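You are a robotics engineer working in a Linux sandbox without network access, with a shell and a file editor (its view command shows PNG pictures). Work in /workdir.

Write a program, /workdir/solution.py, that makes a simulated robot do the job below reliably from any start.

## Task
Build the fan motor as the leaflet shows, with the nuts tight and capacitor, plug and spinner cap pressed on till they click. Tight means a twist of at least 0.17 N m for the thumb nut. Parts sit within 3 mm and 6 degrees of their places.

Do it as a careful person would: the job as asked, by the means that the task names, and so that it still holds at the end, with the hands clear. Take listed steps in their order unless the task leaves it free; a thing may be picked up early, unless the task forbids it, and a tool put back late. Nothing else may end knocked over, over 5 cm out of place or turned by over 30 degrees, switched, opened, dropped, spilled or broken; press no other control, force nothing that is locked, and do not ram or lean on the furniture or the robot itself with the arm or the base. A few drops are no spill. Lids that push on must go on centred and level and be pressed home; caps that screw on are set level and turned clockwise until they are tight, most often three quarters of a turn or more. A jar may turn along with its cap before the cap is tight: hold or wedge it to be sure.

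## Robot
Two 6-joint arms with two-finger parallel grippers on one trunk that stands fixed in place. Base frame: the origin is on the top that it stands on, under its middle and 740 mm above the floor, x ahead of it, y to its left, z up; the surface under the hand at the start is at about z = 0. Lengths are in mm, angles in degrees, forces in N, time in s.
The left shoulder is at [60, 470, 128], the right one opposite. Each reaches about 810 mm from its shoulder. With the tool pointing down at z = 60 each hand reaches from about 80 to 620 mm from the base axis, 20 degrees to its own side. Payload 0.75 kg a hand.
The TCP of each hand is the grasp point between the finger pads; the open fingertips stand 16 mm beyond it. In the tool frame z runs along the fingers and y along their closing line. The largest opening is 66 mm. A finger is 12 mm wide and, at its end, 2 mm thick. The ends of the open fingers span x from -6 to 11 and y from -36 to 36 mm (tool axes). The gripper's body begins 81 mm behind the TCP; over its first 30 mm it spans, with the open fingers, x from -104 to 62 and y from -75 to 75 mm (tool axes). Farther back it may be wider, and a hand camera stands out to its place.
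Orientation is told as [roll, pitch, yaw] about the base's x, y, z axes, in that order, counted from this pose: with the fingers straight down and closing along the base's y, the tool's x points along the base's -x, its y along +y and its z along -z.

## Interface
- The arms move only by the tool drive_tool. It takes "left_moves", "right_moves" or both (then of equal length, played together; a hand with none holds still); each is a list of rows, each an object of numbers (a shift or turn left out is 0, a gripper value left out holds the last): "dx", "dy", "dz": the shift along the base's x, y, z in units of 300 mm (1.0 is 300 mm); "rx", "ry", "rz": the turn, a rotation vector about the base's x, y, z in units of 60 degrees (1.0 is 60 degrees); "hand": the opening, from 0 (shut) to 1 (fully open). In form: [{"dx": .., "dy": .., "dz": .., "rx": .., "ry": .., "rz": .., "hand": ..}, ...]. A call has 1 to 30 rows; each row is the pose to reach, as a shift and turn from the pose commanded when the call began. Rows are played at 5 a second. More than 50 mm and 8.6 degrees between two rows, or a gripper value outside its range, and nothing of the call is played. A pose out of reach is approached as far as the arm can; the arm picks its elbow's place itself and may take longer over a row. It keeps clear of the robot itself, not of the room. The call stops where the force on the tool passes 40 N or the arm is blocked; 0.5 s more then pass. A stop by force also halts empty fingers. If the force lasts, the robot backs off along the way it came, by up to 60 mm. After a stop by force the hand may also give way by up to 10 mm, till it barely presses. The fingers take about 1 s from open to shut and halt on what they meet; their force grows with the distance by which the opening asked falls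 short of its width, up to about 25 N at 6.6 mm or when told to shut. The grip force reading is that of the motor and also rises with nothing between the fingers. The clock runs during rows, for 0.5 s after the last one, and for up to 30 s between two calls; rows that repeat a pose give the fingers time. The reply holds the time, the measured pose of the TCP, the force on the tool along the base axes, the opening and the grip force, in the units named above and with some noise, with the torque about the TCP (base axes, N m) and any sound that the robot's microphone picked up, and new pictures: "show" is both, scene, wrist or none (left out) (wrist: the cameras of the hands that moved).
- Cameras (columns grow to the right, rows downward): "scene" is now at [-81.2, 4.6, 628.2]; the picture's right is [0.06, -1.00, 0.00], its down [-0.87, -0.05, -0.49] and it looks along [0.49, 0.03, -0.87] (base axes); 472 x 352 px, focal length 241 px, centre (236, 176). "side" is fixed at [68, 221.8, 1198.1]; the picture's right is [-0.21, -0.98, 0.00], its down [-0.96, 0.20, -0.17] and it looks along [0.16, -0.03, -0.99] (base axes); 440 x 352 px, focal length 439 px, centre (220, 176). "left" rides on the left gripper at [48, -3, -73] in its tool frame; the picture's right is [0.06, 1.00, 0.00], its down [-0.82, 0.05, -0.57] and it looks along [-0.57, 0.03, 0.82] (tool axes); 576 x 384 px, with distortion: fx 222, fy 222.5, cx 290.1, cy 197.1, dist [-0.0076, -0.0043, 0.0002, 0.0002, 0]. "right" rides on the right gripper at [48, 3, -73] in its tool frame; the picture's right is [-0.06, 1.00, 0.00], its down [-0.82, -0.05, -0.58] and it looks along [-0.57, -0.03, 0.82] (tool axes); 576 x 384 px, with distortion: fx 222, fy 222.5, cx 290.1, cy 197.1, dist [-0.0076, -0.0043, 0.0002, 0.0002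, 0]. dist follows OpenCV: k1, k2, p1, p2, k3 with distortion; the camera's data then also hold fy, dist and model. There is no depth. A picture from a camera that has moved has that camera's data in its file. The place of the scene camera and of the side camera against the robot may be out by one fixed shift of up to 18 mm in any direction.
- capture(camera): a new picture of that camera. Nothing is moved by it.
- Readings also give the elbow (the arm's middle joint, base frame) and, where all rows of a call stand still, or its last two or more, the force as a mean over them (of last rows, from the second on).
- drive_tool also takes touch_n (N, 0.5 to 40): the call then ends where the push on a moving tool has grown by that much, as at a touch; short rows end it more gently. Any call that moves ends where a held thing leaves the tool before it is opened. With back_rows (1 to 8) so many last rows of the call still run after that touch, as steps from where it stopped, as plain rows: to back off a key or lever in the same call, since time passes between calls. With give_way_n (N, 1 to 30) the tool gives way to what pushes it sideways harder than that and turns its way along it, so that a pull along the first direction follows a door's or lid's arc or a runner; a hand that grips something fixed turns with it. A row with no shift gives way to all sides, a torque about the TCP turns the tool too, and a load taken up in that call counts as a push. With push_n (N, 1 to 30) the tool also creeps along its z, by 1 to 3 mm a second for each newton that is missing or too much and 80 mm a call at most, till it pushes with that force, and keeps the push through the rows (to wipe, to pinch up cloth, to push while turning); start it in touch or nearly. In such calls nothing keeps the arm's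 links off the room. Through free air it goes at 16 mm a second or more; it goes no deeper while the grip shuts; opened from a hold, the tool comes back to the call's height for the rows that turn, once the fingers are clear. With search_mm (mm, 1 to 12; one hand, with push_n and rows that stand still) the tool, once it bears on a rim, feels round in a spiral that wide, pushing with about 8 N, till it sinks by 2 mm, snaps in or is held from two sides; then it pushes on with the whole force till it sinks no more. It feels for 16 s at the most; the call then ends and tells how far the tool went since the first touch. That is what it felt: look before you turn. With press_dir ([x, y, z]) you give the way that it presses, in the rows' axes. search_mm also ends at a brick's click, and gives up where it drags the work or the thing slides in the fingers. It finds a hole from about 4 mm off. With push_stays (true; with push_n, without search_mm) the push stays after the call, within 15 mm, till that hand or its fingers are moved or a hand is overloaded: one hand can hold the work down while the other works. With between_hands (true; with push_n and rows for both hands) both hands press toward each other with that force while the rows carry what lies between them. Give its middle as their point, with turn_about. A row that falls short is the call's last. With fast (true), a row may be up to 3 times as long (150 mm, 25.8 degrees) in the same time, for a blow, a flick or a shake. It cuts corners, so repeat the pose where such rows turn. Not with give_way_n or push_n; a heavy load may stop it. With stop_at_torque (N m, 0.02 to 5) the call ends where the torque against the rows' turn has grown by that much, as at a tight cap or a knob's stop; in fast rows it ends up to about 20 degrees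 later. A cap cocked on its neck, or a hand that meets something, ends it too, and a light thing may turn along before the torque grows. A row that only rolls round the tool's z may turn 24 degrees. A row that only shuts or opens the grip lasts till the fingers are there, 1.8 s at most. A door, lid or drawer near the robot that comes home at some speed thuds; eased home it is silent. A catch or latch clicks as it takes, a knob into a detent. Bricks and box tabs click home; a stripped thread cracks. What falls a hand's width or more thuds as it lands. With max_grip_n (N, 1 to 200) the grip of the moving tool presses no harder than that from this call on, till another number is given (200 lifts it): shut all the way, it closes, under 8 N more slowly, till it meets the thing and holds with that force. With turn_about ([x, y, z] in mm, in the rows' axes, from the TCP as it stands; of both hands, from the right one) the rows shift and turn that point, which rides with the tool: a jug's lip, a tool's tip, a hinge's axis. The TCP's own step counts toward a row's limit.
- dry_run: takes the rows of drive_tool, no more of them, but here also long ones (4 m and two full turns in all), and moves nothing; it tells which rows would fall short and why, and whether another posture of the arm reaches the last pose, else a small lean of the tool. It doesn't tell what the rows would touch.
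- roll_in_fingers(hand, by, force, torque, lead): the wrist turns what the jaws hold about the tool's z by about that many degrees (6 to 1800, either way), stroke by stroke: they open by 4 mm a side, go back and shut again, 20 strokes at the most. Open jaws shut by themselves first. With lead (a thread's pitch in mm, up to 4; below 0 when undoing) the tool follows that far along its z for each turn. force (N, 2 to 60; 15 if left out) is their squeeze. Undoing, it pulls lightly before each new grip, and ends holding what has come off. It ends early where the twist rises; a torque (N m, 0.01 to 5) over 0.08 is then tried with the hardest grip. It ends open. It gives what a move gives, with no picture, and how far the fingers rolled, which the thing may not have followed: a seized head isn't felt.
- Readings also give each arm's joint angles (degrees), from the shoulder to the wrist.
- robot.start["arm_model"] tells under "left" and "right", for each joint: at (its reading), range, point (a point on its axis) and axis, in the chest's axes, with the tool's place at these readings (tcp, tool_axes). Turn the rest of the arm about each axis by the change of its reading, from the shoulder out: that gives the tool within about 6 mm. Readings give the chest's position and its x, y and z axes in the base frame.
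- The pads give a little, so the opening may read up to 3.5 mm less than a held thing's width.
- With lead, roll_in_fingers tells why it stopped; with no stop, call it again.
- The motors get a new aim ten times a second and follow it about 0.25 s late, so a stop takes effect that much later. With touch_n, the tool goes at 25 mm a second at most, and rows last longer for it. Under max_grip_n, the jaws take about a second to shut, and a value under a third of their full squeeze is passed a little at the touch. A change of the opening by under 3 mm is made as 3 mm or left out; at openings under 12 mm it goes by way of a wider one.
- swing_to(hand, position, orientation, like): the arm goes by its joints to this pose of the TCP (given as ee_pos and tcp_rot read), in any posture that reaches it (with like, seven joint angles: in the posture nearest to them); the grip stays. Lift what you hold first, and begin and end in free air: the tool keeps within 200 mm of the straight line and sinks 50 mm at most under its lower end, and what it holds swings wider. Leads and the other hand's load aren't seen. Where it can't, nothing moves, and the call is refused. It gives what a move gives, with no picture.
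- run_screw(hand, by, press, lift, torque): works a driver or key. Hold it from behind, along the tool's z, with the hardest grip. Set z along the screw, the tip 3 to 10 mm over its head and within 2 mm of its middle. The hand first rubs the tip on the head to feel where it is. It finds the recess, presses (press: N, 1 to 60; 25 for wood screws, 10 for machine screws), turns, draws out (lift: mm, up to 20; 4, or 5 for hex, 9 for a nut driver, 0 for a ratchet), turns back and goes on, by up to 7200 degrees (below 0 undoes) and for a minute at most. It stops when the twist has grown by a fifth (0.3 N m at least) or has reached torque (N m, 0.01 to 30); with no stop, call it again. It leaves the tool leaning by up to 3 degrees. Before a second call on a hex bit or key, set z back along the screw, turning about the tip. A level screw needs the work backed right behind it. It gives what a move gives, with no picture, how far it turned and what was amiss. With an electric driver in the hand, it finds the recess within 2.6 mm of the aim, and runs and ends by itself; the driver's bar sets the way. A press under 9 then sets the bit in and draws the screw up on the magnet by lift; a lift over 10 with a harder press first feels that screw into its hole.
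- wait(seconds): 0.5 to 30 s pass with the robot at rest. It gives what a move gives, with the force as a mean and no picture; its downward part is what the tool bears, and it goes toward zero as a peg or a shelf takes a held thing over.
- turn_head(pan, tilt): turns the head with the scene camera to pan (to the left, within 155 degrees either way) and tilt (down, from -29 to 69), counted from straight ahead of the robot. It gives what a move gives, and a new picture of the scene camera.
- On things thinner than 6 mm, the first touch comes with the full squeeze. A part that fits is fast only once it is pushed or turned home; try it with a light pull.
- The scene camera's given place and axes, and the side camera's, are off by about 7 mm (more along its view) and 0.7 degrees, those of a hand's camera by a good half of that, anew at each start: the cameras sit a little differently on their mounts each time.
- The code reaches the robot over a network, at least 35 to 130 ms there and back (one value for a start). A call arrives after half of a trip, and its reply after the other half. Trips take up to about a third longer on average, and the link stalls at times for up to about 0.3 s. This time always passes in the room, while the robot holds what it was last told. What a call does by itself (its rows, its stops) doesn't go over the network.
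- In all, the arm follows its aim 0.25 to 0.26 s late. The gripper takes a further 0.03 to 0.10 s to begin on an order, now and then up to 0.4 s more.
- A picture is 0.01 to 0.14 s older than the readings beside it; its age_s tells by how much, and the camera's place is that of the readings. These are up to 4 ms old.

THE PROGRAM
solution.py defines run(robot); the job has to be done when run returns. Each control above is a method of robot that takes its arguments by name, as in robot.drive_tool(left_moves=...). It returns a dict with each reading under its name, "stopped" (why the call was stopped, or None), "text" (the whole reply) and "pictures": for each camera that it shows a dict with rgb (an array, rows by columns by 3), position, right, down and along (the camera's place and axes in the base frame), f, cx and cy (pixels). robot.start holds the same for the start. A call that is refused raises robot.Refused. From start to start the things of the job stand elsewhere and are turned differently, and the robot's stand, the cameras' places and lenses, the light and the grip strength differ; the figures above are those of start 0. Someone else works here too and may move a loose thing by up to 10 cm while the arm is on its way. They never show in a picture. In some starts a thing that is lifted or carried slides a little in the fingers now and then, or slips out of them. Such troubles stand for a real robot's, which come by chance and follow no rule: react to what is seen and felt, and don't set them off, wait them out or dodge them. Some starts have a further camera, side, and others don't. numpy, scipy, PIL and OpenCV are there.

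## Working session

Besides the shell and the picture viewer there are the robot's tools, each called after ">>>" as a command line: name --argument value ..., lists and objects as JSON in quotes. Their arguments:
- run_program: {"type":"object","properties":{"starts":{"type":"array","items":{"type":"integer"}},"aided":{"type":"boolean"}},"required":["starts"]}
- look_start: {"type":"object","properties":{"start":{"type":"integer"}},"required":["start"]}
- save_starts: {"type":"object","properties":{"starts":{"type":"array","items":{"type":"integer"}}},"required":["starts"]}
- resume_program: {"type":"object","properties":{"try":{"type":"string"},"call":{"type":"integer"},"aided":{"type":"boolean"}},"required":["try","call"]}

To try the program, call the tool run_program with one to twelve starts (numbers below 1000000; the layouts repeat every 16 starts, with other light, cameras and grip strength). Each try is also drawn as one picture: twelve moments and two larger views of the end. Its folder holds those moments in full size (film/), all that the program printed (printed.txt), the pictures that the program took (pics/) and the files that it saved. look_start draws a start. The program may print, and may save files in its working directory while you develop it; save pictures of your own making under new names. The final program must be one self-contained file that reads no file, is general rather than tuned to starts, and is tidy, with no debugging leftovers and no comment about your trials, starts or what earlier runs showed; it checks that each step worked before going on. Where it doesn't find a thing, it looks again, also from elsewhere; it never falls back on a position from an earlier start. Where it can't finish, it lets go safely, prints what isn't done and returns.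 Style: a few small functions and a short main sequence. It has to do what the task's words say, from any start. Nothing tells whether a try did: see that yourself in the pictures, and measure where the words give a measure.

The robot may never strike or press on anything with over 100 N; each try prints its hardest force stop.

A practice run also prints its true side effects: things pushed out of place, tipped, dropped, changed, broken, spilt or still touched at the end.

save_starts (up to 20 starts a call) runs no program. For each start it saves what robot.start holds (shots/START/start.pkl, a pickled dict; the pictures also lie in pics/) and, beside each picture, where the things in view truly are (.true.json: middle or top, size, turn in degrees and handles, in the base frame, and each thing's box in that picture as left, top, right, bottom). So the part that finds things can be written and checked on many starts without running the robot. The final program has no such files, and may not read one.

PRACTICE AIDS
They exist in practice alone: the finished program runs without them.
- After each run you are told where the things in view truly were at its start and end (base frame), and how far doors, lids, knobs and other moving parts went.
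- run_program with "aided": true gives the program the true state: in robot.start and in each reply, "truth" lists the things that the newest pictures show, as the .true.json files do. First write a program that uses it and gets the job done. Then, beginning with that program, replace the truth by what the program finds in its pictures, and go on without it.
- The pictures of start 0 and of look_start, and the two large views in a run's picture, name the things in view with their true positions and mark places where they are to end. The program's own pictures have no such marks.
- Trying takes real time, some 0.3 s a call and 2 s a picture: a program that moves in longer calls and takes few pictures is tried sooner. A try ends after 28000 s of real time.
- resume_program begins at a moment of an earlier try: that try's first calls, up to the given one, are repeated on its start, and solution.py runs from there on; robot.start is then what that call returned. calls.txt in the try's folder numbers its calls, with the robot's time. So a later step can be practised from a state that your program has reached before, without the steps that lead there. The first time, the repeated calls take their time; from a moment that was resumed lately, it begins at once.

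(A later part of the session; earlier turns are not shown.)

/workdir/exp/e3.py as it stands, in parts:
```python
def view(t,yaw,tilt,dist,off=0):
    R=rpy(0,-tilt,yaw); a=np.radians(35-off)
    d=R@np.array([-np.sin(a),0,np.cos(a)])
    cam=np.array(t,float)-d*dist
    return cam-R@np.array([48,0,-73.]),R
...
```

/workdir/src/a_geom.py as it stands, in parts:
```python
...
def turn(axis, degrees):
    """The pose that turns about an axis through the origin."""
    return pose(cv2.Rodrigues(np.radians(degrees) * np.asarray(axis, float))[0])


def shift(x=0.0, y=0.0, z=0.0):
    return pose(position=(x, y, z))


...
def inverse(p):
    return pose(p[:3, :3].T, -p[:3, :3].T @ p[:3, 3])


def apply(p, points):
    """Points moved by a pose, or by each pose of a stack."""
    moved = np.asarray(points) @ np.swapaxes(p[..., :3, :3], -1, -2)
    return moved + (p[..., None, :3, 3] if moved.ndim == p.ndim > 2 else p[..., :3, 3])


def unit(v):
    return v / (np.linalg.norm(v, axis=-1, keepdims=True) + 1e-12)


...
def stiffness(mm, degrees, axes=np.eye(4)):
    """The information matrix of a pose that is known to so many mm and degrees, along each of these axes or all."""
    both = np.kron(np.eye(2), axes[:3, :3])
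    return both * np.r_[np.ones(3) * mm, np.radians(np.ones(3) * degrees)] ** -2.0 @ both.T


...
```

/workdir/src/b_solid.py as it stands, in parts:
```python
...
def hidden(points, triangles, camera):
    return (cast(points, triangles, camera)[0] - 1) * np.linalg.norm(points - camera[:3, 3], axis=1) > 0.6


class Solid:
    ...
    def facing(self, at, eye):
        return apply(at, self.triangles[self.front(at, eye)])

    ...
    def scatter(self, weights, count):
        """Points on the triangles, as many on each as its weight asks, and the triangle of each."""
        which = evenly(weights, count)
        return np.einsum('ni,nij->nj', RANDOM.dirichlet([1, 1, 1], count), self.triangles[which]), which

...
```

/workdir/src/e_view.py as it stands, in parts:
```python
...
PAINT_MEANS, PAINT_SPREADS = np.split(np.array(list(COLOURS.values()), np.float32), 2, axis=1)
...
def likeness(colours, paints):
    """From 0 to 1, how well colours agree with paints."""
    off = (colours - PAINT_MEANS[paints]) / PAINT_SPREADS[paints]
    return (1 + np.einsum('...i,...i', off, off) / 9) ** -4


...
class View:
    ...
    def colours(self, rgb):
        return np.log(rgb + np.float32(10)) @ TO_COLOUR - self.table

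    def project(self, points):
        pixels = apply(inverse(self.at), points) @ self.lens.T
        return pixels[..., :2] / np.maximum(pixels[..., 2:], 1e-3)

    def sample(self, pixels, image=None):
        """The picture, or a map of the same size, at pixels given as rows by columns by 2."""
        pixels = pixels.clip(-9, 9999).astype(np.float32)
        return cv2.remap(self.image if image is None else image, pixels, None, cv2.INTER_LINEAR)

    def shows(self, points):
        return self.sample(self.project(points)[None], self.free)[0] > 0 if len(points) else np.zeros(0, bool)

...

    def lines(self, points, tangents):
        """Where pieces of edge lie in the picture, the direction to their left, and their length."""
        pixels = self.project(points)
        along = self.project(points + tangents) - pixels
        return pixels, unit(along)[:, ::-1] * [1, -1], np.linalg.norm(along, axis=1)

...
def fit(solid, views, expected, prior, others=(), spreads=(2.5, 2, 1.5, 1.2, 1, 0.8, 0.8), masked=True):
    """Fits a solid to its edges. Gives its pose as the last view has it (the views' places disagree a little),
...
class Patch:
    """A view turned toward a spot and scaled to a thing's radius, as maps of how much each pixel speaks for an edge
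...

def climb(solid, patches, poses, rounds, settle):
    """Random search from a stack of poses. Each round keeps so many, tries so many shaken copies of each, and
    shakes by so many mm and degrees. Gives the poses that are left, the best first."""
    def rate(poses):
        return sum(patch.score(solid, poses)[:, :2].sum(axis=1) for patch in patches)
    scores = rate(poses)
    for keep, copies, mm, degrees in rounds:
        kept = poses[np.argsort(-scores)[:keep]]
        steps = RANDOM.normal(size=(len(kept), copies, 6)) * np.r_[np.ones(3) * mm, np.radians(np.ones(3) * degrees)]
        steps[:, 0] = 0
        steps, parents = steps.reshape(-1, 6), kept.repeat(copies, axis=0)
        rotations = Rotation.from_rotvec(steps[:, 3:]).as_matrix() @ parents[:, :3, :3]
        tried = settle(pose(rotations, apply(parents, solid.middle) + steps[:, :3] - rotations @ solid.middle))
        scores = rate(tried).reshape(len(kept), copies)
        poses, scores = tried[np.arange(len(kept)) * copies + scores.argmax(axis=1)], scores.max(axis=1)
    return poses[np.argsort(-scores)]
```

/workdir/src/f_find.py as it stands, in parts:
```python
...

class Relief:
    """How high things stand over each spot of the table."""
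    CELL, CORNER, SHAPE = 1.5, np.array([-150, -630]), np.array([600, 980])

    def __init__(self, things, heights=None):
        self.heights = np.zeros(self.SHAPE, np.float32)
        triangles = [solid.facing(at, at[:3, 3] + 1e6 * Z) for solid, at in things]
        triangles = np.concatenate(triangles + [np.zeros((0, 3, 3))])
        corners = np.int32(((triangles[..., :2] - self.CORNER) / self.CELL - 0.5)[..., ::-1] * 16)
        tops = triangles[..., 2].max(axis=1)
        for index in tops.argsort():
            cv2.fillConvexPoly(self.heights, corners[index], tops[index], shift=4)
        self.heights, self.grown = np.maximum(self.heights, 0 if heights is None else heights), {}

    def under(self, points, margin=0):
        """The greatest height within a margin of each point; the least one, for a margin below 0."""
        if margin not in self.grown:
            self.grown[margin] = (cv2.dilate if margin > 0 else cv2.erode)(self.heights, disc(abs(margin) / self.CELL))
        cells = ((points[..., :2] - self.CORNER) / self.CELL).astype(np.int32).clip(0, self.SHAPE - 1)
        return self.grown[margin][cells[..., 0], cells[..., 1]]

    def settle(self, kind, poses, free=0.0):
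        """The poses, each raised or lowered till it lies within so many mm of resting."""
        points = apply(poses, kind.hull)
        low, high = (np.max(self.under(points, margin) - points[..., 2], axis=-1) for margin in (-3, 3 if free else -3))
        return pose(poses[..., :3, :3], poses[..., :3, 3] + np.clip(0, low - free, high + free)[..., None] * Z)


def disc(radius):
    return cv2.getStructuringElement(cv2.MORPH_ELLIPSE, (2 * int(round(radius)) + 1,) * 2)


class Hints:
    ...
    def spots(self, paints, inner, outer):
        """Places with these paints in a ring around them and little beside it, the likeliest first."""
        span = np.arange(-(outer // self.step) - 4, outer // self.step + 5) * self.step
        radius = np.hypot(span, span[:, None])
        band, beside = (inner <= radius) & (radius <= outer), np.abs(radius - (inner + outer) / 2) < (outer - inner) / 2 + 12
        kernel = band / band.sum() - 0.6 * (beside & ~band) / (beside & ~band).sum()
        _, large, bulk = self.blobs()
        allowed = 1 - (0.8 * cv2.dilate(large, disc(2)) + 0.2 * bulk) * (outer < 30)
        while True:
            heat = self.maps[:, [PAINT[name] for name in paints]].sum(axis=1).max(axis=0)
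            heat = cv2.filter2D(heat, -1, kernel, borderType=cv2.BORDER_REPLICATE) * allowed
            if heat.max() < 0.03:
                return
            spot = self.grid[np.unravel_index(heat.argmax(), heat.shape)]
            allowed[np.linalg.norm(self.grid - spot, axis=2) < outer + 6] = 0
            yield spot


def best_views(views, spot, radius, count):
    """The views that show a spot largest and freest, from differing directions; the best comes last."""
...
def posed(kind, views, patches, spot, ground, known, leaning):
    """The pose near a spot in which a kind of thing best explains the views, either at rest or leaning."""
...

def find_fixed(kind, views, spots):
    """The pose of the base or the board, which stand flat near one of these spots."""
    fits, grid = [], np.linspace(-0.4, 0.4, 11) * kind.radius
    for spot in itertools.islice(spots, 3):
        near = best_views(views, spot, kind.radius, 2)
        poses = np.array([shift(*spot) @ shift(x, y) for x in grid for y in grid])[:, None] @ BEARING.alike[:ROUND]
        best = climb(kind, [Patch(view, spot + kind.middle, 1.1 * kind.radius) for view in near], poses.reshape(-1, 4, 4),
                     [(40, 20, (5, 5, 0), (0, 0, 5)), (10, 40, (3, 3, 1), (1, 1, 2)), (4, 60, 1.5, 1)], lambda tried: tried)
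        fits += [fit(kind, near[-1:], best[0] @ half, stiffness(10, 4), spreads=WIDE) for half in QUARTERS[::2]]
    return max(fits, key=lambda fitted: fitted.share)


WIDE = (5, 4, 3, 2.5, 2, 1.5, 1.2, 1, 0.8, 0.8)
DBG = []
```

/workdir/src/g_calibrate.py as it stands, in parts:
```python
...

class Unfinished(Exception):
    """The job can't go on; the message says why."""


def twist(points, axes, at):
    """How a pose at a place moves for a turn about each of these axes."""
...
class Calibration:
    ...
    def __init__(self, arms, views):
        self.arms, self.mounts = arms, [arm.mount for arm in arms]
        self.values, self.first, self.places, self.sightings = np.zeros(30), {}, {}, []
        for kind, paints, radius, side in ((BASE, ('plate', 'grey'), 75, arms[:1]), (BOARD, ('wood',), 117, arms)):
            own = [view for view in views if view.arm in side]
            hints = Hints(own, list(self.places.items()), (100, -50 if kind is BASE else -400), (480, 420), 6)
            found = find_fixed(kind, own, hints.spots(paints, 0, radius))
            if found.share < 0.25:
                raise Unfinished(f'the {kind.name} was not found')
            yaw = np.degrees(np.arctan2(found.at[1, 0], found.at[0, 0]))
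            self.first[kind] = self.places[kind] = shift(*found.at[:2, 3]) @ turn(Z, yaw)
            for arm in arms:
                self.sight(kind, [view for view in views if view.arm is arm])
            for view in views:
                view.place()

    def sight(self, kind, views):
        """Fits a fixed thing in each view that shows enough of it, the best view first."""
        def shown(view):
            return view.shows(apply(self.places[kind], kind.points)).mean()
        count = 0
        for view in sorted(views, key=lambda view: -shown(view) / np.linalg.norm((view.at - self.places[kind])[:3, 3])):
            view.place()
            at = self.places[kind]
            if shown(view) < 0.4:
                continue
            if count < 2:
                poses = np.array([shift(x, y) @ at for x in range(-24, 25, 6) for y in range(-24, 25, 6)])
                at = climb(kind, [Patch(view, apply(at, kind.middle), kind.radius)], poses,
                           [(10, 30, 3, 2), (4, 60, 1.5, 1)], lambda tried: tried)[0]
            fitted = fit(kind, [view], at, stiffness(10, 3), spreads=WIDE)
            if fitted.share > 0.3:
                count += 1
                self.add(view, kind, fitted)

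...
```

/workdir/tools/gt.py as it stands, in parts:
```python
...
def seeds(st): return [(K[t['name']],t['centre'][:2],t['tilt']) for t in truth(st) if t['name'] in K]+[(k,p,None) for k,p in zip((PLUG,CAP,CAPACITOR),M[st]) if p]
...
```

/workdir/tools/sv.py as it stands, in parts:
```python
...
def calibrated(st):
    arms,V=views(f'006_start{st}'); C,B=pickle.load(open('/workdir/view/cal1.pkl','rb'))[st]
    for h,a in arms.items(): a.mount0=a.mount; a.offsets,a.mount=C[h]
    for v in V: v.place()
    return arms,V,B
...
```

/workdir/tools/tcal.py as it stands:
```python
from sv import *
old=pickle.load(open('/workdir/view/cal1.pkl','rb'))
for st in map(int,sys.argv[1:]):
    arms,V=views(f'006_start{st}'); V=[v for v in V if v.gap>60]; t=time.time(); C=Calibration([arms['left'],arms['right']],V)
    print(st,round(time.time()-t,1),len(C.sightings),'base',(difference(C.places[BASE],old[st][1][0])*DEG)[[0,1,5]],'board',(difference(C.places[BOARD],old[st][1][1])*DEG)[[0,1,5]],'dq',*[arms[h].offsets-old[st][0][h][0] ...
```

View /workdir/view/m.png

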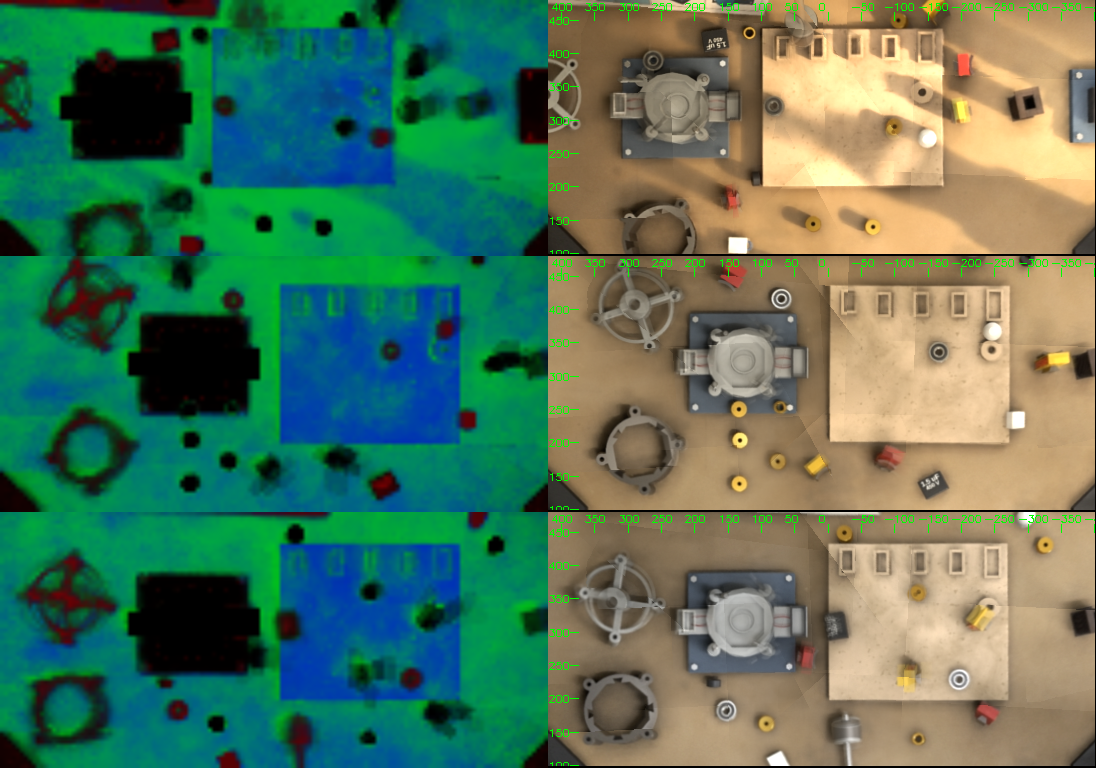

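```bash
cd /workdir; python3 - <<'E'
p='src/f_find.py'; s=open(p).read()
s=s.replace('''        span = np.arange(-(outer // self.step) - 4, outer // self.step + 5) * self.step
        radius = np.hypot(span, span[:, None])
        band, beside = (inner <= radius) & (radius <= outer), np.abs(radius - (inner + outer) / 2) < (outer - inner) / 2 + 12
''','''        rim = max(12, (outer - inner) // 3)
        radius = self.step * np.hypot(*np.indices(disc((outer + rim) / self.step).shape) - round((outer + rim) / self.step))
        band, beside = (inner <= radius) & (radius <= outer), (inner - rim < radius) & (radius < outer + rim)
''')
a=s.index('def find_fixed'); b=s.index('WIDE = ')
s=s[:a]+'''def find_fixed(kind, views, spots):
    """The fit of the base or the board, which stand flat near one of these spots."""
    fits, grid = [], np.linspace(-0.25, 0.25, 11) * kind.radius
    for spot, quarter in itertools.product(itertools.islice(spots, 3), QUARTERS):
        if quarter is QUARTERS[0]:
            near = best_views(views, spot, kind.radius, 3)
            patches = [Patch(view, spot + kind.middle, 1.1 * kind.radius) for view in near]
        poses = np.array([shift(*spot) @ shift(x, y) @ quarter for x in grid for y in grid])
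        poses = poses[:, None] @ np.array([turn(Z, yaw) for yaw in range(-45, 45, 9)])
        best = climb(kind, patches, poses.reshape(-1, 4, 4),
                     [(20, 20, (5, 5, 0), (0, 0, 4)), (6, 40, (3, 3, 1), (1, 1, 2)), (3, 50, 1.5, 1)], lambda tried: tried)
        fits.append(fit(kind, near[-1:], best[0], stiffness(10, 4), spreads=WIDE))
    DBG.append([round(f.share, 2) for f in fits])
    return max(fits, key=lambda fitted: fitted.share)


'''+s[b:]
open(p,'w').write(s)
p='src/g_calibrate.py'; s=open(p).read()
s=s.replace("('wood',), 117","('wood',), 135").replace("('plate', 'grey'), 75","('plate', 'grey'), 85")
open(p,'w').write(s)
E
sed -i 's/^    print(st,round/    print(str(DBG).replace("np.float64","")); DBG.clear(); print(st,round/' tools/tcal.py; python3 tools/tcal.py 0 1 2 4 & python3 tools/tcal.py 5 6 7 8; wait
```

```text
[[(0.42), (0.21), (0.36), (0.26), (0.04), (0.03), (0.03), (0.04), (0.16), (0.14), (0.13), (0.11)], [(0.41), (0.14), (0.19), (0.13), (0.04), (0.03), (0.12), (0.06), (0.07), (0.05), (0.11), (0.07)]]
5 6.4 25 base [-0.36 -0.2  -0.1 ] board [-0.29 -0.42 -0.1 ] dq [ 0.04 -0.13  0.14  0.04 -0.1  -0.04] [ 0.02 -0.11  0.03  0.03  0.1   0.1 ]
[[(0.43), (0.28), (0.32), (0.24), (0.14), (0.09), (0.11), (0.11), (0.04), (0.04), (0.04), (0.05)], [(0.6), (0.25), (0.21), (0.23), (0.13), (0.1), (0.09), (0.07), (0.07), (0.05), (0.07), (0.12)]]
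6 6.0 25 base [0.53 0.26 0.06] board [0.58 0.32 0.08] dq [-0.14 -0.14  0.14  0.06 -0.1  -0.09] [ 0.    0.12 -0.13 -0.03  0.01 -0.05]
[[(0.48), (0.25), (0.31), (0.32), (0.1), (0.07), (0.11), (0.09), (0.11), (0.1), (0.1), (0.09)], [(0.65), (0.22), (0.24), (0.16), (0.09), (0.06), (0.1), (0.09), (0.12), (0.1), (0.17), (0.13)]]
7 6.1 25 base [0.72 0.54 0.07] board [0.29 0.42 0.02] dq [-0.07 -0.07  0.   -0.07  0.01  0.03] [-0.04  0.16 -0.2   0.03  0.02 -0.06]
[[(0.53), (0.39), (0.46), (0.38), (0.13), (0.13), (0.13), (0.12), (0.09), (0.07), (0.09), (0.08)], [(0.63), (0.27), (0.29), (0.16), (0.07), (0.06), (0.07), (0.07), (0.2), (0.1), (0.09), (0.1)]]
8 6.4 30 base [0.08 0.28 0.05] board [0.13 0.15 0.04] dq [-0.06 -0.04  0.04  0.04  0.01 -0.03] [ 0.03  0.1  -0.09 -0.01  0.01  0.01]
[[(0.37), (0.33), (0.3), (0.23), (0.12), (0.09), (0.09), (0.09), (0.04), (0.03), (0.03), (0.03)], [(0.6), (0.21), (0.2), (0.12), (0.05), (0.08), (0.07), (0.1), (0.08), (0.06), (0.08), (0.07)]]
0 6.8 27 base [0.53 0.31 0.05] board [0.19 0.21 0.11] dq [-0.12 -0.03 -0.    0.04  0.01 -0.04] [ 0.02  0.13 -0.22 -0.03  0.08 -0.02]
[[(0.47), (0.31), (0.38), (0.3), (0.12), (0.11), (0.13), (0.1), (0.14), (0.15), (0.16), (0.14)], [(0.44), (0.22), (0.18), (0.24), (0.11), (0.09), (0.05), (0.12), (0.06), (0.06), (0.08), (0.11)]]
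1 5.9 26 base [-0.21 -0.12 -0.02] board [-0.18 -0.06  0.04] dq [ 0.01  0.03  0.01  0.03 -0.02 -0.  ] [ 0.03  0.08 -0.12 -0.01  0.08  0.  ]
[[(0.5), (0.21), (0.44), (0.26), (0.15), (0.15), (0.17), (0.15), (0.18), (0.18), (0.16), (0.21)], [(0.56), (0.21), (0.26), (0.18), (0.12), (0.12), (0.08), (0.11), (0.3), (0.12), (0.09), (0.12)]]
2 6.7 28 base [0.74 0.75 0.07] board [ 1.17 -0.34 -0.09] dq [-0.19  0.08 -0.04  0.05  0.07 -0.08] [ 0.05  0.05 -0.08 -0.1  -0.05  0.03]
[[(0.46), (0.22), (0.4), (0.26), (0.11), (0.09), (0.1), (0.09), (0.12), (0.12), (0.12), (0.12)], [(0.42), (0.2), (0.19), (0.19), (0.07), (0.11), (0.11), (0.07), (0.11), (0.13), (0.1), (0.15)]]
4 7.1 28 base [0.29 0.41 0.05] board [0.83 0.41 0.01] dq [-0.08 -0.11  0.09 -0.   -0.06  0.01] [ 0.06  0.18 -0.4  -0.09  0.23  0.05]
```

```bash
cd /workdir; python3 - <<'E'
p='src/f_find.py'; s=open(p).read()
a=s.index('def find_fixed'); b=s.index('WIDE = ')
s=s[:a]+'''def find_fixed(kind, views, spots):
    """The pose of the base or the board, which stand flat near one of these spots."""
    grid = np.linspace(-0.25, 0.25, 11) * kind.radius
    shaken = np.array([shift(x, y) @ turn(Z, yaw) for x in grid for y in grid for yaw in range(-45, 45, 9)])
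    rounds = [(20, 20, (5, 5, 0), (0, 0, 4)), (6, 40, (3, 3, 1), (1, 1, 2)), (3, 50, 1.5, 1)]
    for spot in itertools.islice(spots, 4):
        near = best_views(views, spot, kind.radius, 3)
        patches = [Patch(view, spot + kind.middle, 1.1 * kind.radius) for view in near]
        poses = [climb(kind, patches, shift(*spot) @ quarter @ shaken, rounds)[0] for quarter in QUARTERS]
        shares = [np.mean([fit(kind, [view], at, stiffness(10, 4), spreads=WIDE).share for view in near]) for at in poses]
        DBG.append(np.round(shares, 2))
        if max(shares) > 0.27:
            at = poses[np.argmax(shares)]
            return shift(*at[:2, 3]) @ turn(Z, np.degrees(np.arctan2(at[1, 0], at[0, 0])))
    raise Unfinished(f'the {kind.name} was not found')


'''+s[b:]
s=s.replace('''class Relief:''','''class Unfinished(Exception):
    """The job can't go on; the message says why."""


class Relief:''')
open(p,'w').write(s)
p='src/e_view.py'; s=open(p).read()
s=s.replace("def climb(solid, patches, poses, rounds, settle):","def climb(solid, patches, poses, rounds, settle=lambda tried: tried):")
open(p,'w').write(s)
p='src/g_calibrate.py'; s=open(p).read()
a=s.index("            found = find_fixed"); b=s.index("            for arm in arms:\n                self.sight")
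s=s[:a]+"            self.first[kind] = self.places[kind] = find_fixed(kind, own, hints.spots(paints, 0, radius))\n"+s[b:]
s=s.replace('''class Unfinished(Exception):
    """The job can't go on; the message says why."""


''','').replace("(4, 60, 1.5, 1)], lambda tried: tried)[0]","(4, 60, 1.5, 1)])[0]")
open(p,'w').write(s)
E
python3 tools/tcal.py 0 1 2 4 & python3 tools/tcal.py 5 6 7 8; wait
```

```text
[array([0.36, 0.19, 0.33, 0.22]), array([0.37, 0.15, 0.2 , 0.14])]
5 5.6 24 base [-0.15 -0.   -0.05] board [-0.06 -0.57  0.  ] dq [ 0.   -0.16  0.21  0.03 -0.17 -0.03] [-0.01 -0.09  0.1   0.03  0.    0.02]
[array([0.44, 0.26, 0.34, 0.27]), array([0.5 , 0.23, 0.25, 0.16])]
6 5.2 25 base [0.23 0.36 0.04] board [0.57 0.51 0.04] dq [-0.04 -0.14  0.1  -0.01 -0.04 -0.03] [ 0.02  0.11 -0.12 -0.03  0.   -0.03]
[array([0.45, 0.26, 0.39, 0.27]), array([0.47, 0.19, 0.23, 0.23])]
7 5.2 25 base [0.62 0.53 0.07] board [0.24 0.65 0.01] dq [-0.08 -0.03 -0.04 -0.05  0.05  0.02] [-0.03  0.16 -0.21  0.03  0.03 -0.05]
[array([0.52, 0.3 , 0.37, 0.29]), array([0.59, 0.28, 0.27, 0.21])]
8 5.4 30 base [-0.06  0.15  0.01] board [-0.13 -0.03  0.03] dq [-0.03 -0.06  0.06  0.03 -0.01 -0.03] [ 0.06  0.07  0.01 -0.02 -0.06  0.06]
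[array([0.45, 0.24, 0.37, 0.21]), array([0.51, 0.22, 0.23, 0.24])]
0 6.0 27 base [0.54 0.48 0.08] board [0.29 0.24 0.12] dq [-0.18 -0.1   0.08  0.09 -0.02 -0.09] [ 0.02  0.11 -0.18 -0.03  0.03 -0.04]
[array([0.47, 0.24, 0.39, 0.29]), array([0.51, 0.22, 0.27, 0.24])]
1 5.6 26 base [-0.36 -0.18 -0.05] board [-0.52 -0.24 -0.01] dq [ 0.04  0.01  0.02  0.02 -0.02 -0.01] [ 0.06  0.01  0.08 -0.02 -0.06  0.06]
[array([0.39, 0.2 , 0.35, 0.18]), array([0.47, 0.19, 0.14, 0.25])]
2 5.4 28 base [0.6  0.84 0.07] board [ 1.22 -0.31 -0.02] dq [-0.21  0.06 -0.06  0.07  0.11 -0.09] [ 0.08  0.05 -0.1  -0.12 -0.04  0.06]
[array([0.42, 0.24, 0.25, 0.23]), array([0.44, 0.23, 0.26, 0.2 ])]
4 5.0 28 base [0.18 0.29 0.04] board [0.71 0.21 0.01] dq [-0.05 -0.11  0.1  -0.01 -0.07  0.02] [ 0.07  0.23 -0.45 -0.09  0.29  0.06]
```

```bash
cd /workdir; python3 - <<'E'
p='src/e_view.py'; s=open(p).read()
s=s.replace('''    def lines(self, points, tangents):''','''    def painted(self, solid, at, others=()):
        """From 0 to 1, how well the picture shows a solid's paints where they should be, each paint counting alike."""
        eye = self.at[:3, 3]
        areas = np.sum(solid.areas * unit(apply(inverse(at), eye) - solid.triangles[:, 0]), axis=1).clip(0)
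        points, which = solid.scatter(areas / (np.bincount(solid.paints, areas)[solid.paints] + 20), 300)
        points, paints = apply(at, points), solid.paints[which]
        seen = self.shows(points) & ~hidden(points, np.concatenate([s.facing(p, eye) for s, p in [(solid, at), *others]]), self.at)
        agreement = likeness(self.colours(self.sample(self.project(points)[None])[0]), paints)
        return np.sum(np.sqrt(agreement) * seen) / (seen.sum() + 3)

    def lines(self, points, tangents):''')
open(p,'w').write(s)
p='src/f_find.py'; s=open(p).read()
a=s.index("        shares = [np.mean"); b=s.index("            return shift(*at[:2, 3])")
s=s[:a]+'''        fits = [[fit(kind, [view], at, stiffness(10, 4), spreads=WIDE) for view in near] for at in poses]
        merits = [np.mean([f.share * view.painted(kind, f.at) for f, view in zip(row, near)]) for row in fits]
        DBG.append(np.round(merits, 2))
        if max(merits) > 0.15:
            at = poses[np.argmax(merits)]
'''+s[b:]
open(p,'w').write(s)
E
python3 tools/tcal.py 0 1 2 4 | grep array & python3 tools/tcal.py 5 6 7 8 | grep array; wait
```

```text
[array([0.32, 0.1 , 0.2 , 0.08]), array([0.39, 0.13, 0.18, 0.15])]
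[array([0.34, 0.12, 0.22, 0.13]), array([0.38, 0.15, 0.18, 0.18])]
[array([0.28, 0.09, 0.16, 0.08]), array([0.27, 0.13, 0.14, 0.15])]
[array([0.26, 0.1 , 0.15, 0.12]), array([0.27, 0.14, 0.17, 0.15])]Traceback (most recent call last):
  File "/workdir/tools/tcal.py", line 4, in <module>
    arms,V=views(f'006_start{st}'); V=[v for v in V if v.gap>60]; t=time.time(); C=Calibration([arms['left'],arms['right']],V)
                                                                                   ~~~~~~~~~~~^^^^^^^^^^^^^^^^^^^^^^^^^^^^^^^^
  File "/workdir/src/g_calibrate.py", line 20, in __init__
    self.first[kind] = self.places[kind] = find_fixed(kind, own, hints.spots(paints, 0, radius))
                                           ~~~~~~~~~~^^^^^^^^^^^^^^^^^^^^^^^^^^^^^^^^^^^^^^^^^^^
  File "/workdir/src/f_find.py", line 178, in find_fixed
    raise Unfinished(f'the {kind.name} was not found')
dev.Unfinished: the board was not found
```

```bash
cd /workdir; python3 - <<'E'
p='src/f_find.py'; s=open(p).read()
a=s.index("        merits = [np.mean"); b=s.index("            return shift(*at[:2, 3])")
s=s[:a]+'''        best = np.argmax([sum(f.share * view.painted(kind, f.at) for f, view in zip(row, near)) for row in fits])
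        DBG.append(np.round([np.mean([f.share * view.painted(kind, f.at) for f, view in zip(row, near)]) for row in fits], 2))
        if np.mean([f.share for f in fits[best]]) > 0.27:
            at = poses[best]
'''+s[b:]
open(p,'w').write(s)
E
python3 tools/tcal.py 5 6 | grep array & python3 tools/tcal.py 7 8 | grep array; wait
cat > tools/t5.py <<'E'
from sv import *
from gt import seeds
import det1
# statistics of true and false hypotheses on the small neutral parts
G=[BEARING,PLUG,CAP,CAPACITOR,COLLAR]
for st in map(int,sys.argv[1:]):
    arms,V,(B,P)=calibrated(st); V=[v for v in V if v.gap>60]; known=[(BASE,B),(BOARD,P)]; ground=Relief(known)
    for kind,p,tilt in seeds(st):
        if kind not in G: continue
        spot=np.r_[p,0.]+RANDOM.normal(size=3)*[2,2,0]; radius=25.5; centre=spot+(ground.under(spot,-3)+6)*Z; vs=best_views(V,centre,radius,3); Ps=[Patch(v,centre,radius+4,known) for v in vs]
        DBG.clear(); R=[posed(k,vs,Ps,spot,ground,known,False) for k in G]; pa=[np.mean([v.painted(r.kind,r.at,known) for v in vs]) for r in R]
        o=np.argsort([-r.evidence for r in R]); t=G.index(kind); f=[i for i in o if i!=t][0]
        print(st,f'{kind.name[:8]:8s}',tilt,*[f"{G[i].name[:7]:7s} ev{R[i].evidence:4.0f} q{R[i].quality:.2f} sh{DBG[i][2]:.2f} e{DBG[i][3]:.2f} p{DBG[i][4]:.2f} pa{pa[i]:.2f} |" for i in (t,f)],'BAD' if o[0]!=t else '')
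E
python3 tools/t5.py 0 1 2 4 > /tmp/a & python3 tools/t5.py 5 6 7 8 > /tmp/b; wait; cat /tmp/a /tmp/b
```

```text
[array([0.2 , 0.07, 0.18, 0.08]), array([0.16, 0.09, 0.11, 0.1 ])]
[array([0.31, 0.12, 0.19, 0.1 ]), array([0.35, 0.15, 0.17, 0.11])]
[array([0.36, 0.11, 0.22, 0.11]), array([0.33, 0.14, 0.15, 0.09])]
[array([0.36, 0.12, 0.22, 0.15]), array([0.43, 0.12, 0.21, 0.17])]
0 bearing  0 bearing ev 256 q0.96 sh0.61 e0.27 p0.08 pa0.71 | drive c ev 111 q0.87 sh0.50 e0.23 p0.14 pa0.64 | 
0 bearing  0 bearing ev 250 q0.93 sh0.52 e0.28 p0.13 pa0.57 | drive c ev  89 q0.77 sh0.39 e0.23 p0.16 pa0.53 | 
0 drive co 0 drive c ev 105 q0.88 sh0.55 e0.20 p0.14 pa0.57 | bearing ev  49 q0.43 sh0.26 e0.15 p0.02 pa0.51 | 
0 plug     None plug    ev  67 q0.59 sh0.39 e0.08 p0.12 pa0.42 | spinner ev  86 q0.77 sh0.50 e0.08 p0.20 pa0.70 | BAD
0 spinner  None spinner ev 137 q0.98 sh0.65 e0.11 p0.21 pa0.73 | bearing ev  48 q0.42 sh0.25 e0.12 p0.04 pa0.51 | 
0 capacito None capacit ev 356 q1.00 sh0.55 e0.17 p0.28 pa0.73 | bearing ev  96 q0.57 sh0.31 e0.08 p0.19 pa0.69 | 
1 bearing  0 bearing ev 246 q0.97 sh0.59 e0.27 p0.12 pa0.71 | drive c ev 121 q0.91 sh0.50 e0.21 p0.20 pa0.59 | 
1 bearing  21 bearing ev 182 q0.85 sh0.49 e0.21 p0.16 pa0.67 | drive c ev  95 q0.86 sh0.48 e0.18 p0.21 pa0.66 | 
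1 drive co 0 drive c ev  99 q0.84 sh0.53 e0.11 p0.20 pa0.72 | bearing ev  24 q0.30 sh0.19 e0.08 p0.02 pa0.54 | 
1 plug     None plug    ev 208 q0.97 sh0.53 e0.19 p0.25 pa0.51 | spinner ev 131 q0.91 sh0.47 e0.14 p0.30 pa0.82 | 
1 spinner  None spinner ev 105 q0.90 sh0.65 e0.12 p0.13 pa0.65 | bearing ev  28 q0.34 sh0.25 e0.08 p0.02 pa0.54 | 
1 capacito None capacit ev 271 q0.94 sh0.54 e0.19 p0.21 pa0.62 | bearing ev 124 q0.68 sh0.38 e0.11 p0.18 pa0.63 | 
2 bearing  0 bearing ev 323 q1.06 sh0.60 e0.31 p0.15 pa0.64 | drive c ev 114 q0.88 sh0.45 e0.25 p0.18 pa0.57 | 
2 bearing  0 bearing ev 196 q0.88 sh0.52 e0.27 p0.09 pa0.57 | drive c ev  75 q0.77 sh0.46 e0.22 p0.09 pa0.51 | 
2 drive co 0 drive c ev 127 q0.95 sh0.56 e0.18 p0.21 pa0.64 | bearing ev  48 q0.43 sh0.27 e0.12 p0.03 pa0.59 | 
2 plug     None plug    ev 199 q0.95 sh0.53 e0.18 p0.23 pa0.47 | spinner ev  86 q0.73 sh0.36 e0.10 p0.27 pa0.74 | 
2 spinner  None spinner ev 194 q1.12 sh0.71 e0.15 p0.26 pa0.72 | bearing ev  83 q0.55 sh0.32 e0.14 p0.09 pa0.53 | 
2 capacito None capacit ev 198 q0.76 sh0.39 e0.09 p0.28 pa0.67 | bearing ev  76 q0.51 sh0.30 e0.05 p0.16 pa0.65 | 
4 bearing  0 bearing ev 123 q0.70 sh0.44 e0.19 p0.06 pa0.55 | drive c ev 101 q0.85 sh0.50 e0.18 p0.17 pa0.61 | 
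4 bearing  28 bearing ev 129 q0.67 sh0.36 e0.20 p0.11 pa0.61 | drive c ev  98 q0.82 sh0.43 e0.18 p0.21 pa0.60 | 
4 drive co 0 drive c ev 132 q0.97 sh0.58 e0.20 p0.19 pa0.68 | bearing ev  44 q0.39 sh0.22 e0.17 p0.01 pa0.56 | 
4 plug     None plug    ev 171 q0.86 sh0.43 e0.18 p0.25 pa0.32 | spinner ev  87 q0.75 sh0.30 e0.12 p0.32 pa0.48 | 
4 spinner  None spinner ev  93 q0.77 sh0.45 e0.12 p0.21 pa0.57 | bearing ev  34 q0.35 sh0.22 e0.11 p0.02 pa0.49 | 
4 capacito None capacit ev 292 q0.92 sh0.51 e0.17 p0.24 pa0.62 | bearing ev  72 q0.49 sh0.26 e0.04 p0.20 pa0.60 | 
5 bearing  0 bearing ev 157 q0.91 sh0.54 e0.25 p0.12 pa0.56 | drive c ev  58 q0.74 sh0.41 e0.16 p0.16 pa0.52 | 
5 bearing  0 bearing ev 217 q0.88 sh0.49 e0.25 p0.13 pa0.62 | drive c ev 114 q0.88 sh0.45 e0.18 p0.25 pa0.68 | 
5 spinner  None spinner ev 133 q0.93 sh0.56 e0.14 p0.24 pa0.60 | bearing ev  36 q0.36 sh0.22 e0.09 p0.05 pa0.46 | 
5 capacito None capacit ev 265 q0.90 sh0.52 e0.13 p0.25 pa0.61 | bearing ev  80 q0.53 sh0.28 e0.07 p0.18 pa0.59 | 
6 bearing  0 bearing ev 275 q0.97 sh0.51 e0.29 p0.17 pa0.59 | drive c ev 119 q0.91 sh0.50 e0.23 p0.17 pa0.51 | 
6 bearing  0 bearing ev 234 q0.92 sh0.57 e0.22 p0.13 pa0.70 | drive c ev 118 q0.90 sh0.50 e0.20 p0.19 pa0.62 | 
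6 drive co 0 drive c ev 141 q1.00 sh0.61 e0.22 p0.16 pa0.63 | bearing ev  43 q0.40 sh0.25 e0.15 p-0.01 pa0.55 | 
6 plug     None plug    ev 220 q1.03 sh0.62 e0.18 p0.24 pa0.56 | spinner ev 156 q1.00 sh0.54 e0.13 p0.33 pa0.88 | 
6 spinner  None spinner ev 131 q0.93 sh0.57 e0.11 p0.24 pa0.70 | plug    ev  50 q0.53 sh0.29 e0.04 p0.20 pa0.54 | 
6 capacito None capacit ev 283 q0.90 sh0.46 e0.18 p0.26 pa0.61 | plug    ev  66 q0.55 sh0.30 e0.08 p0.16 pa0.28 | 
7 bearing  0 bearing ev 296 q1.01 sh0.57 e0.29 p0.15 pa0.67 | drive c ev 127 q0.94 sh0.51 e0.23 p0.19 pa0.57 | 
7 bearing  0 bearing ev 266 q0.97 sh0.57 e0.28 p0.11 pa0.67 | drive c ev 127 q0.93 sh0.54 e0.24 p0.16 pa0.58 | 
7 drive co 90 drive c ev  59 q0.75 sh0.48 e0.12 p0.14 pa0.65 | bearing ev  22 q0.37 sh0.27 e0.06 p0.03 pa0.52 | 
7 plug     None plug    ev 230 q1.05 sh0.61 e0.20 p0.25 pa0.54 | spinner ev 145 q0.95 sh0.47 e0.15 p0.33 pa0.82 | 
7 spinner  None spinner ev 143 q0.97 sh0.61 e0.12 p0.24 pa0.71 | plug    ev  73 q0.61 sh0.38 e0.07 p0.16 pa0.45 | 
7 capacito None capacit ev 330 q0.98 sh0.53 e0.14 p0.31 pa0.73 | bearing ev  82 q0.53 sh0.28 e0.04 p0.20 pa0.67 | 
8 bearing  21 bearing ev 169 q0.77 sh0.42 e0.23 p0.12 pa0.64 | drive c ev 100 q0.82 sh0.45 e0.20 p0.18 pa0.59 | 
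8 bearing  0 bearing ev 307 q1.04 sh0.58 e0.30 p0.16 pa0.67 | drive c ev 138 q0.97 sh0.52 e0.24 p0.21 pa0.61 | 
8 drive co 0 drive c ev 136 q0.98 sh0.60 e0.21 p0.18 pa0.66 | bearing ev  40 q0.38 sh0.23 e0.14 p0.01 pa0.54 | 
8 plug     None plug    ev 174 q0.90 sh0.53 e0.19 p0.19 pa0.47 | spinner ev 127 q0.90 sh0.50 e0.12 p0.27 pa0.77 | 
8 spinner  None spinner ev 155 q1.00 sh0.62 e0.15 p0.23 pa0.74 | bearing ev  44 q0.40 sh0.25 e0.10 p0.05 pa0.52 | 
8 capacito None capacit ev 310 q0.98 sh0.51 e0.19 p0.27 pa0.58 | bearing ev 104 q0.63 sh0.34 e0.10 p0.19 pa0.56 | 
```

```bash
cd /workdir; python3 - <<'E'
p='src/e_view.py'; s=open(p).read()
a=s.index('    def painted('); b=s.index('    def lines(')
s=s[:a]+'''    def contrast(self, solid, at):
        """Above 0 where the picture is lighter at a solid's light paints than at its dark ones."""
        eye = self.at[:3, 3]
        areas = np.sum(solid.areas * unit(apply(inverse(at), eye) - solid.triangles[:, 0]), axis=1).clip(0)
        points, which = solid.scatter(areas / (np.bincount(solid.paints, areas)[solid.paints] + 20), 400)
        points = apply(at, points)
        seen = self.shows(points) & ~hidden(points, solid.facing(at, eye), self.at)
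        expected = PAINT_MEANS[solid.paints[which], 0]
        lightness = self.colours(self.sample(self.project(points)[None])[0])[:, 0]
        return np.sum((expected - np.sum(expected * seen) / max(seen.sum(), 1)) * lightness * seen) / (seen.sum() + 3)

'''+s[b:]
open(p,'w').write(s)
p='src/f_find.py'; s=open(p).read()
a=s.index("        best = np.argmax([sum(f.share"); b=s.index("        if np.mean([f.share for f in fits[best]])")
s=s[:a]+'''        best = np.argmax([sum(f.share + view.contrast(kind, f.at) for f, view in zip(row, near)) for row in fits])
        DBG.append(np.round([np.mean([f.share + view.contrast(kind, f.at) for f, view in zip(row, near)]) for row in fits], 2))
'''+s[b:]
open(p,'w').write(s)
E
python3 tools/tcal.py 5 6 0 | grep array & python3 tools/tcal.py 7 8 2 | grep array; wait
```

```text
[array([0.45, 0.25, 0.33, 0.18]), array([0.36, 0.13, 0.21, 0.18])]
[array([0.57, 0.31, 0.31, 0.2 ]), array([0.5 , 0.23, 0.19, 0.16])]
[array([0.65, 0.3 , 0.36, 0.22]), array([0.51, 0.18, 0.22, 0.18])]
[array([0.65, 0.3 , 0.37, 0.25]), array([0.52, 0.2 , 0.24, 0.23])]
[array([0.64, 0.34, 0.39, 0.32]), array([0.59, 0.22, 0.28, 0.22])]
[array([0.48, 0.26, 0.34, 0.19]), array([0.46, 0.18, 0.14, 0.26])]
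```

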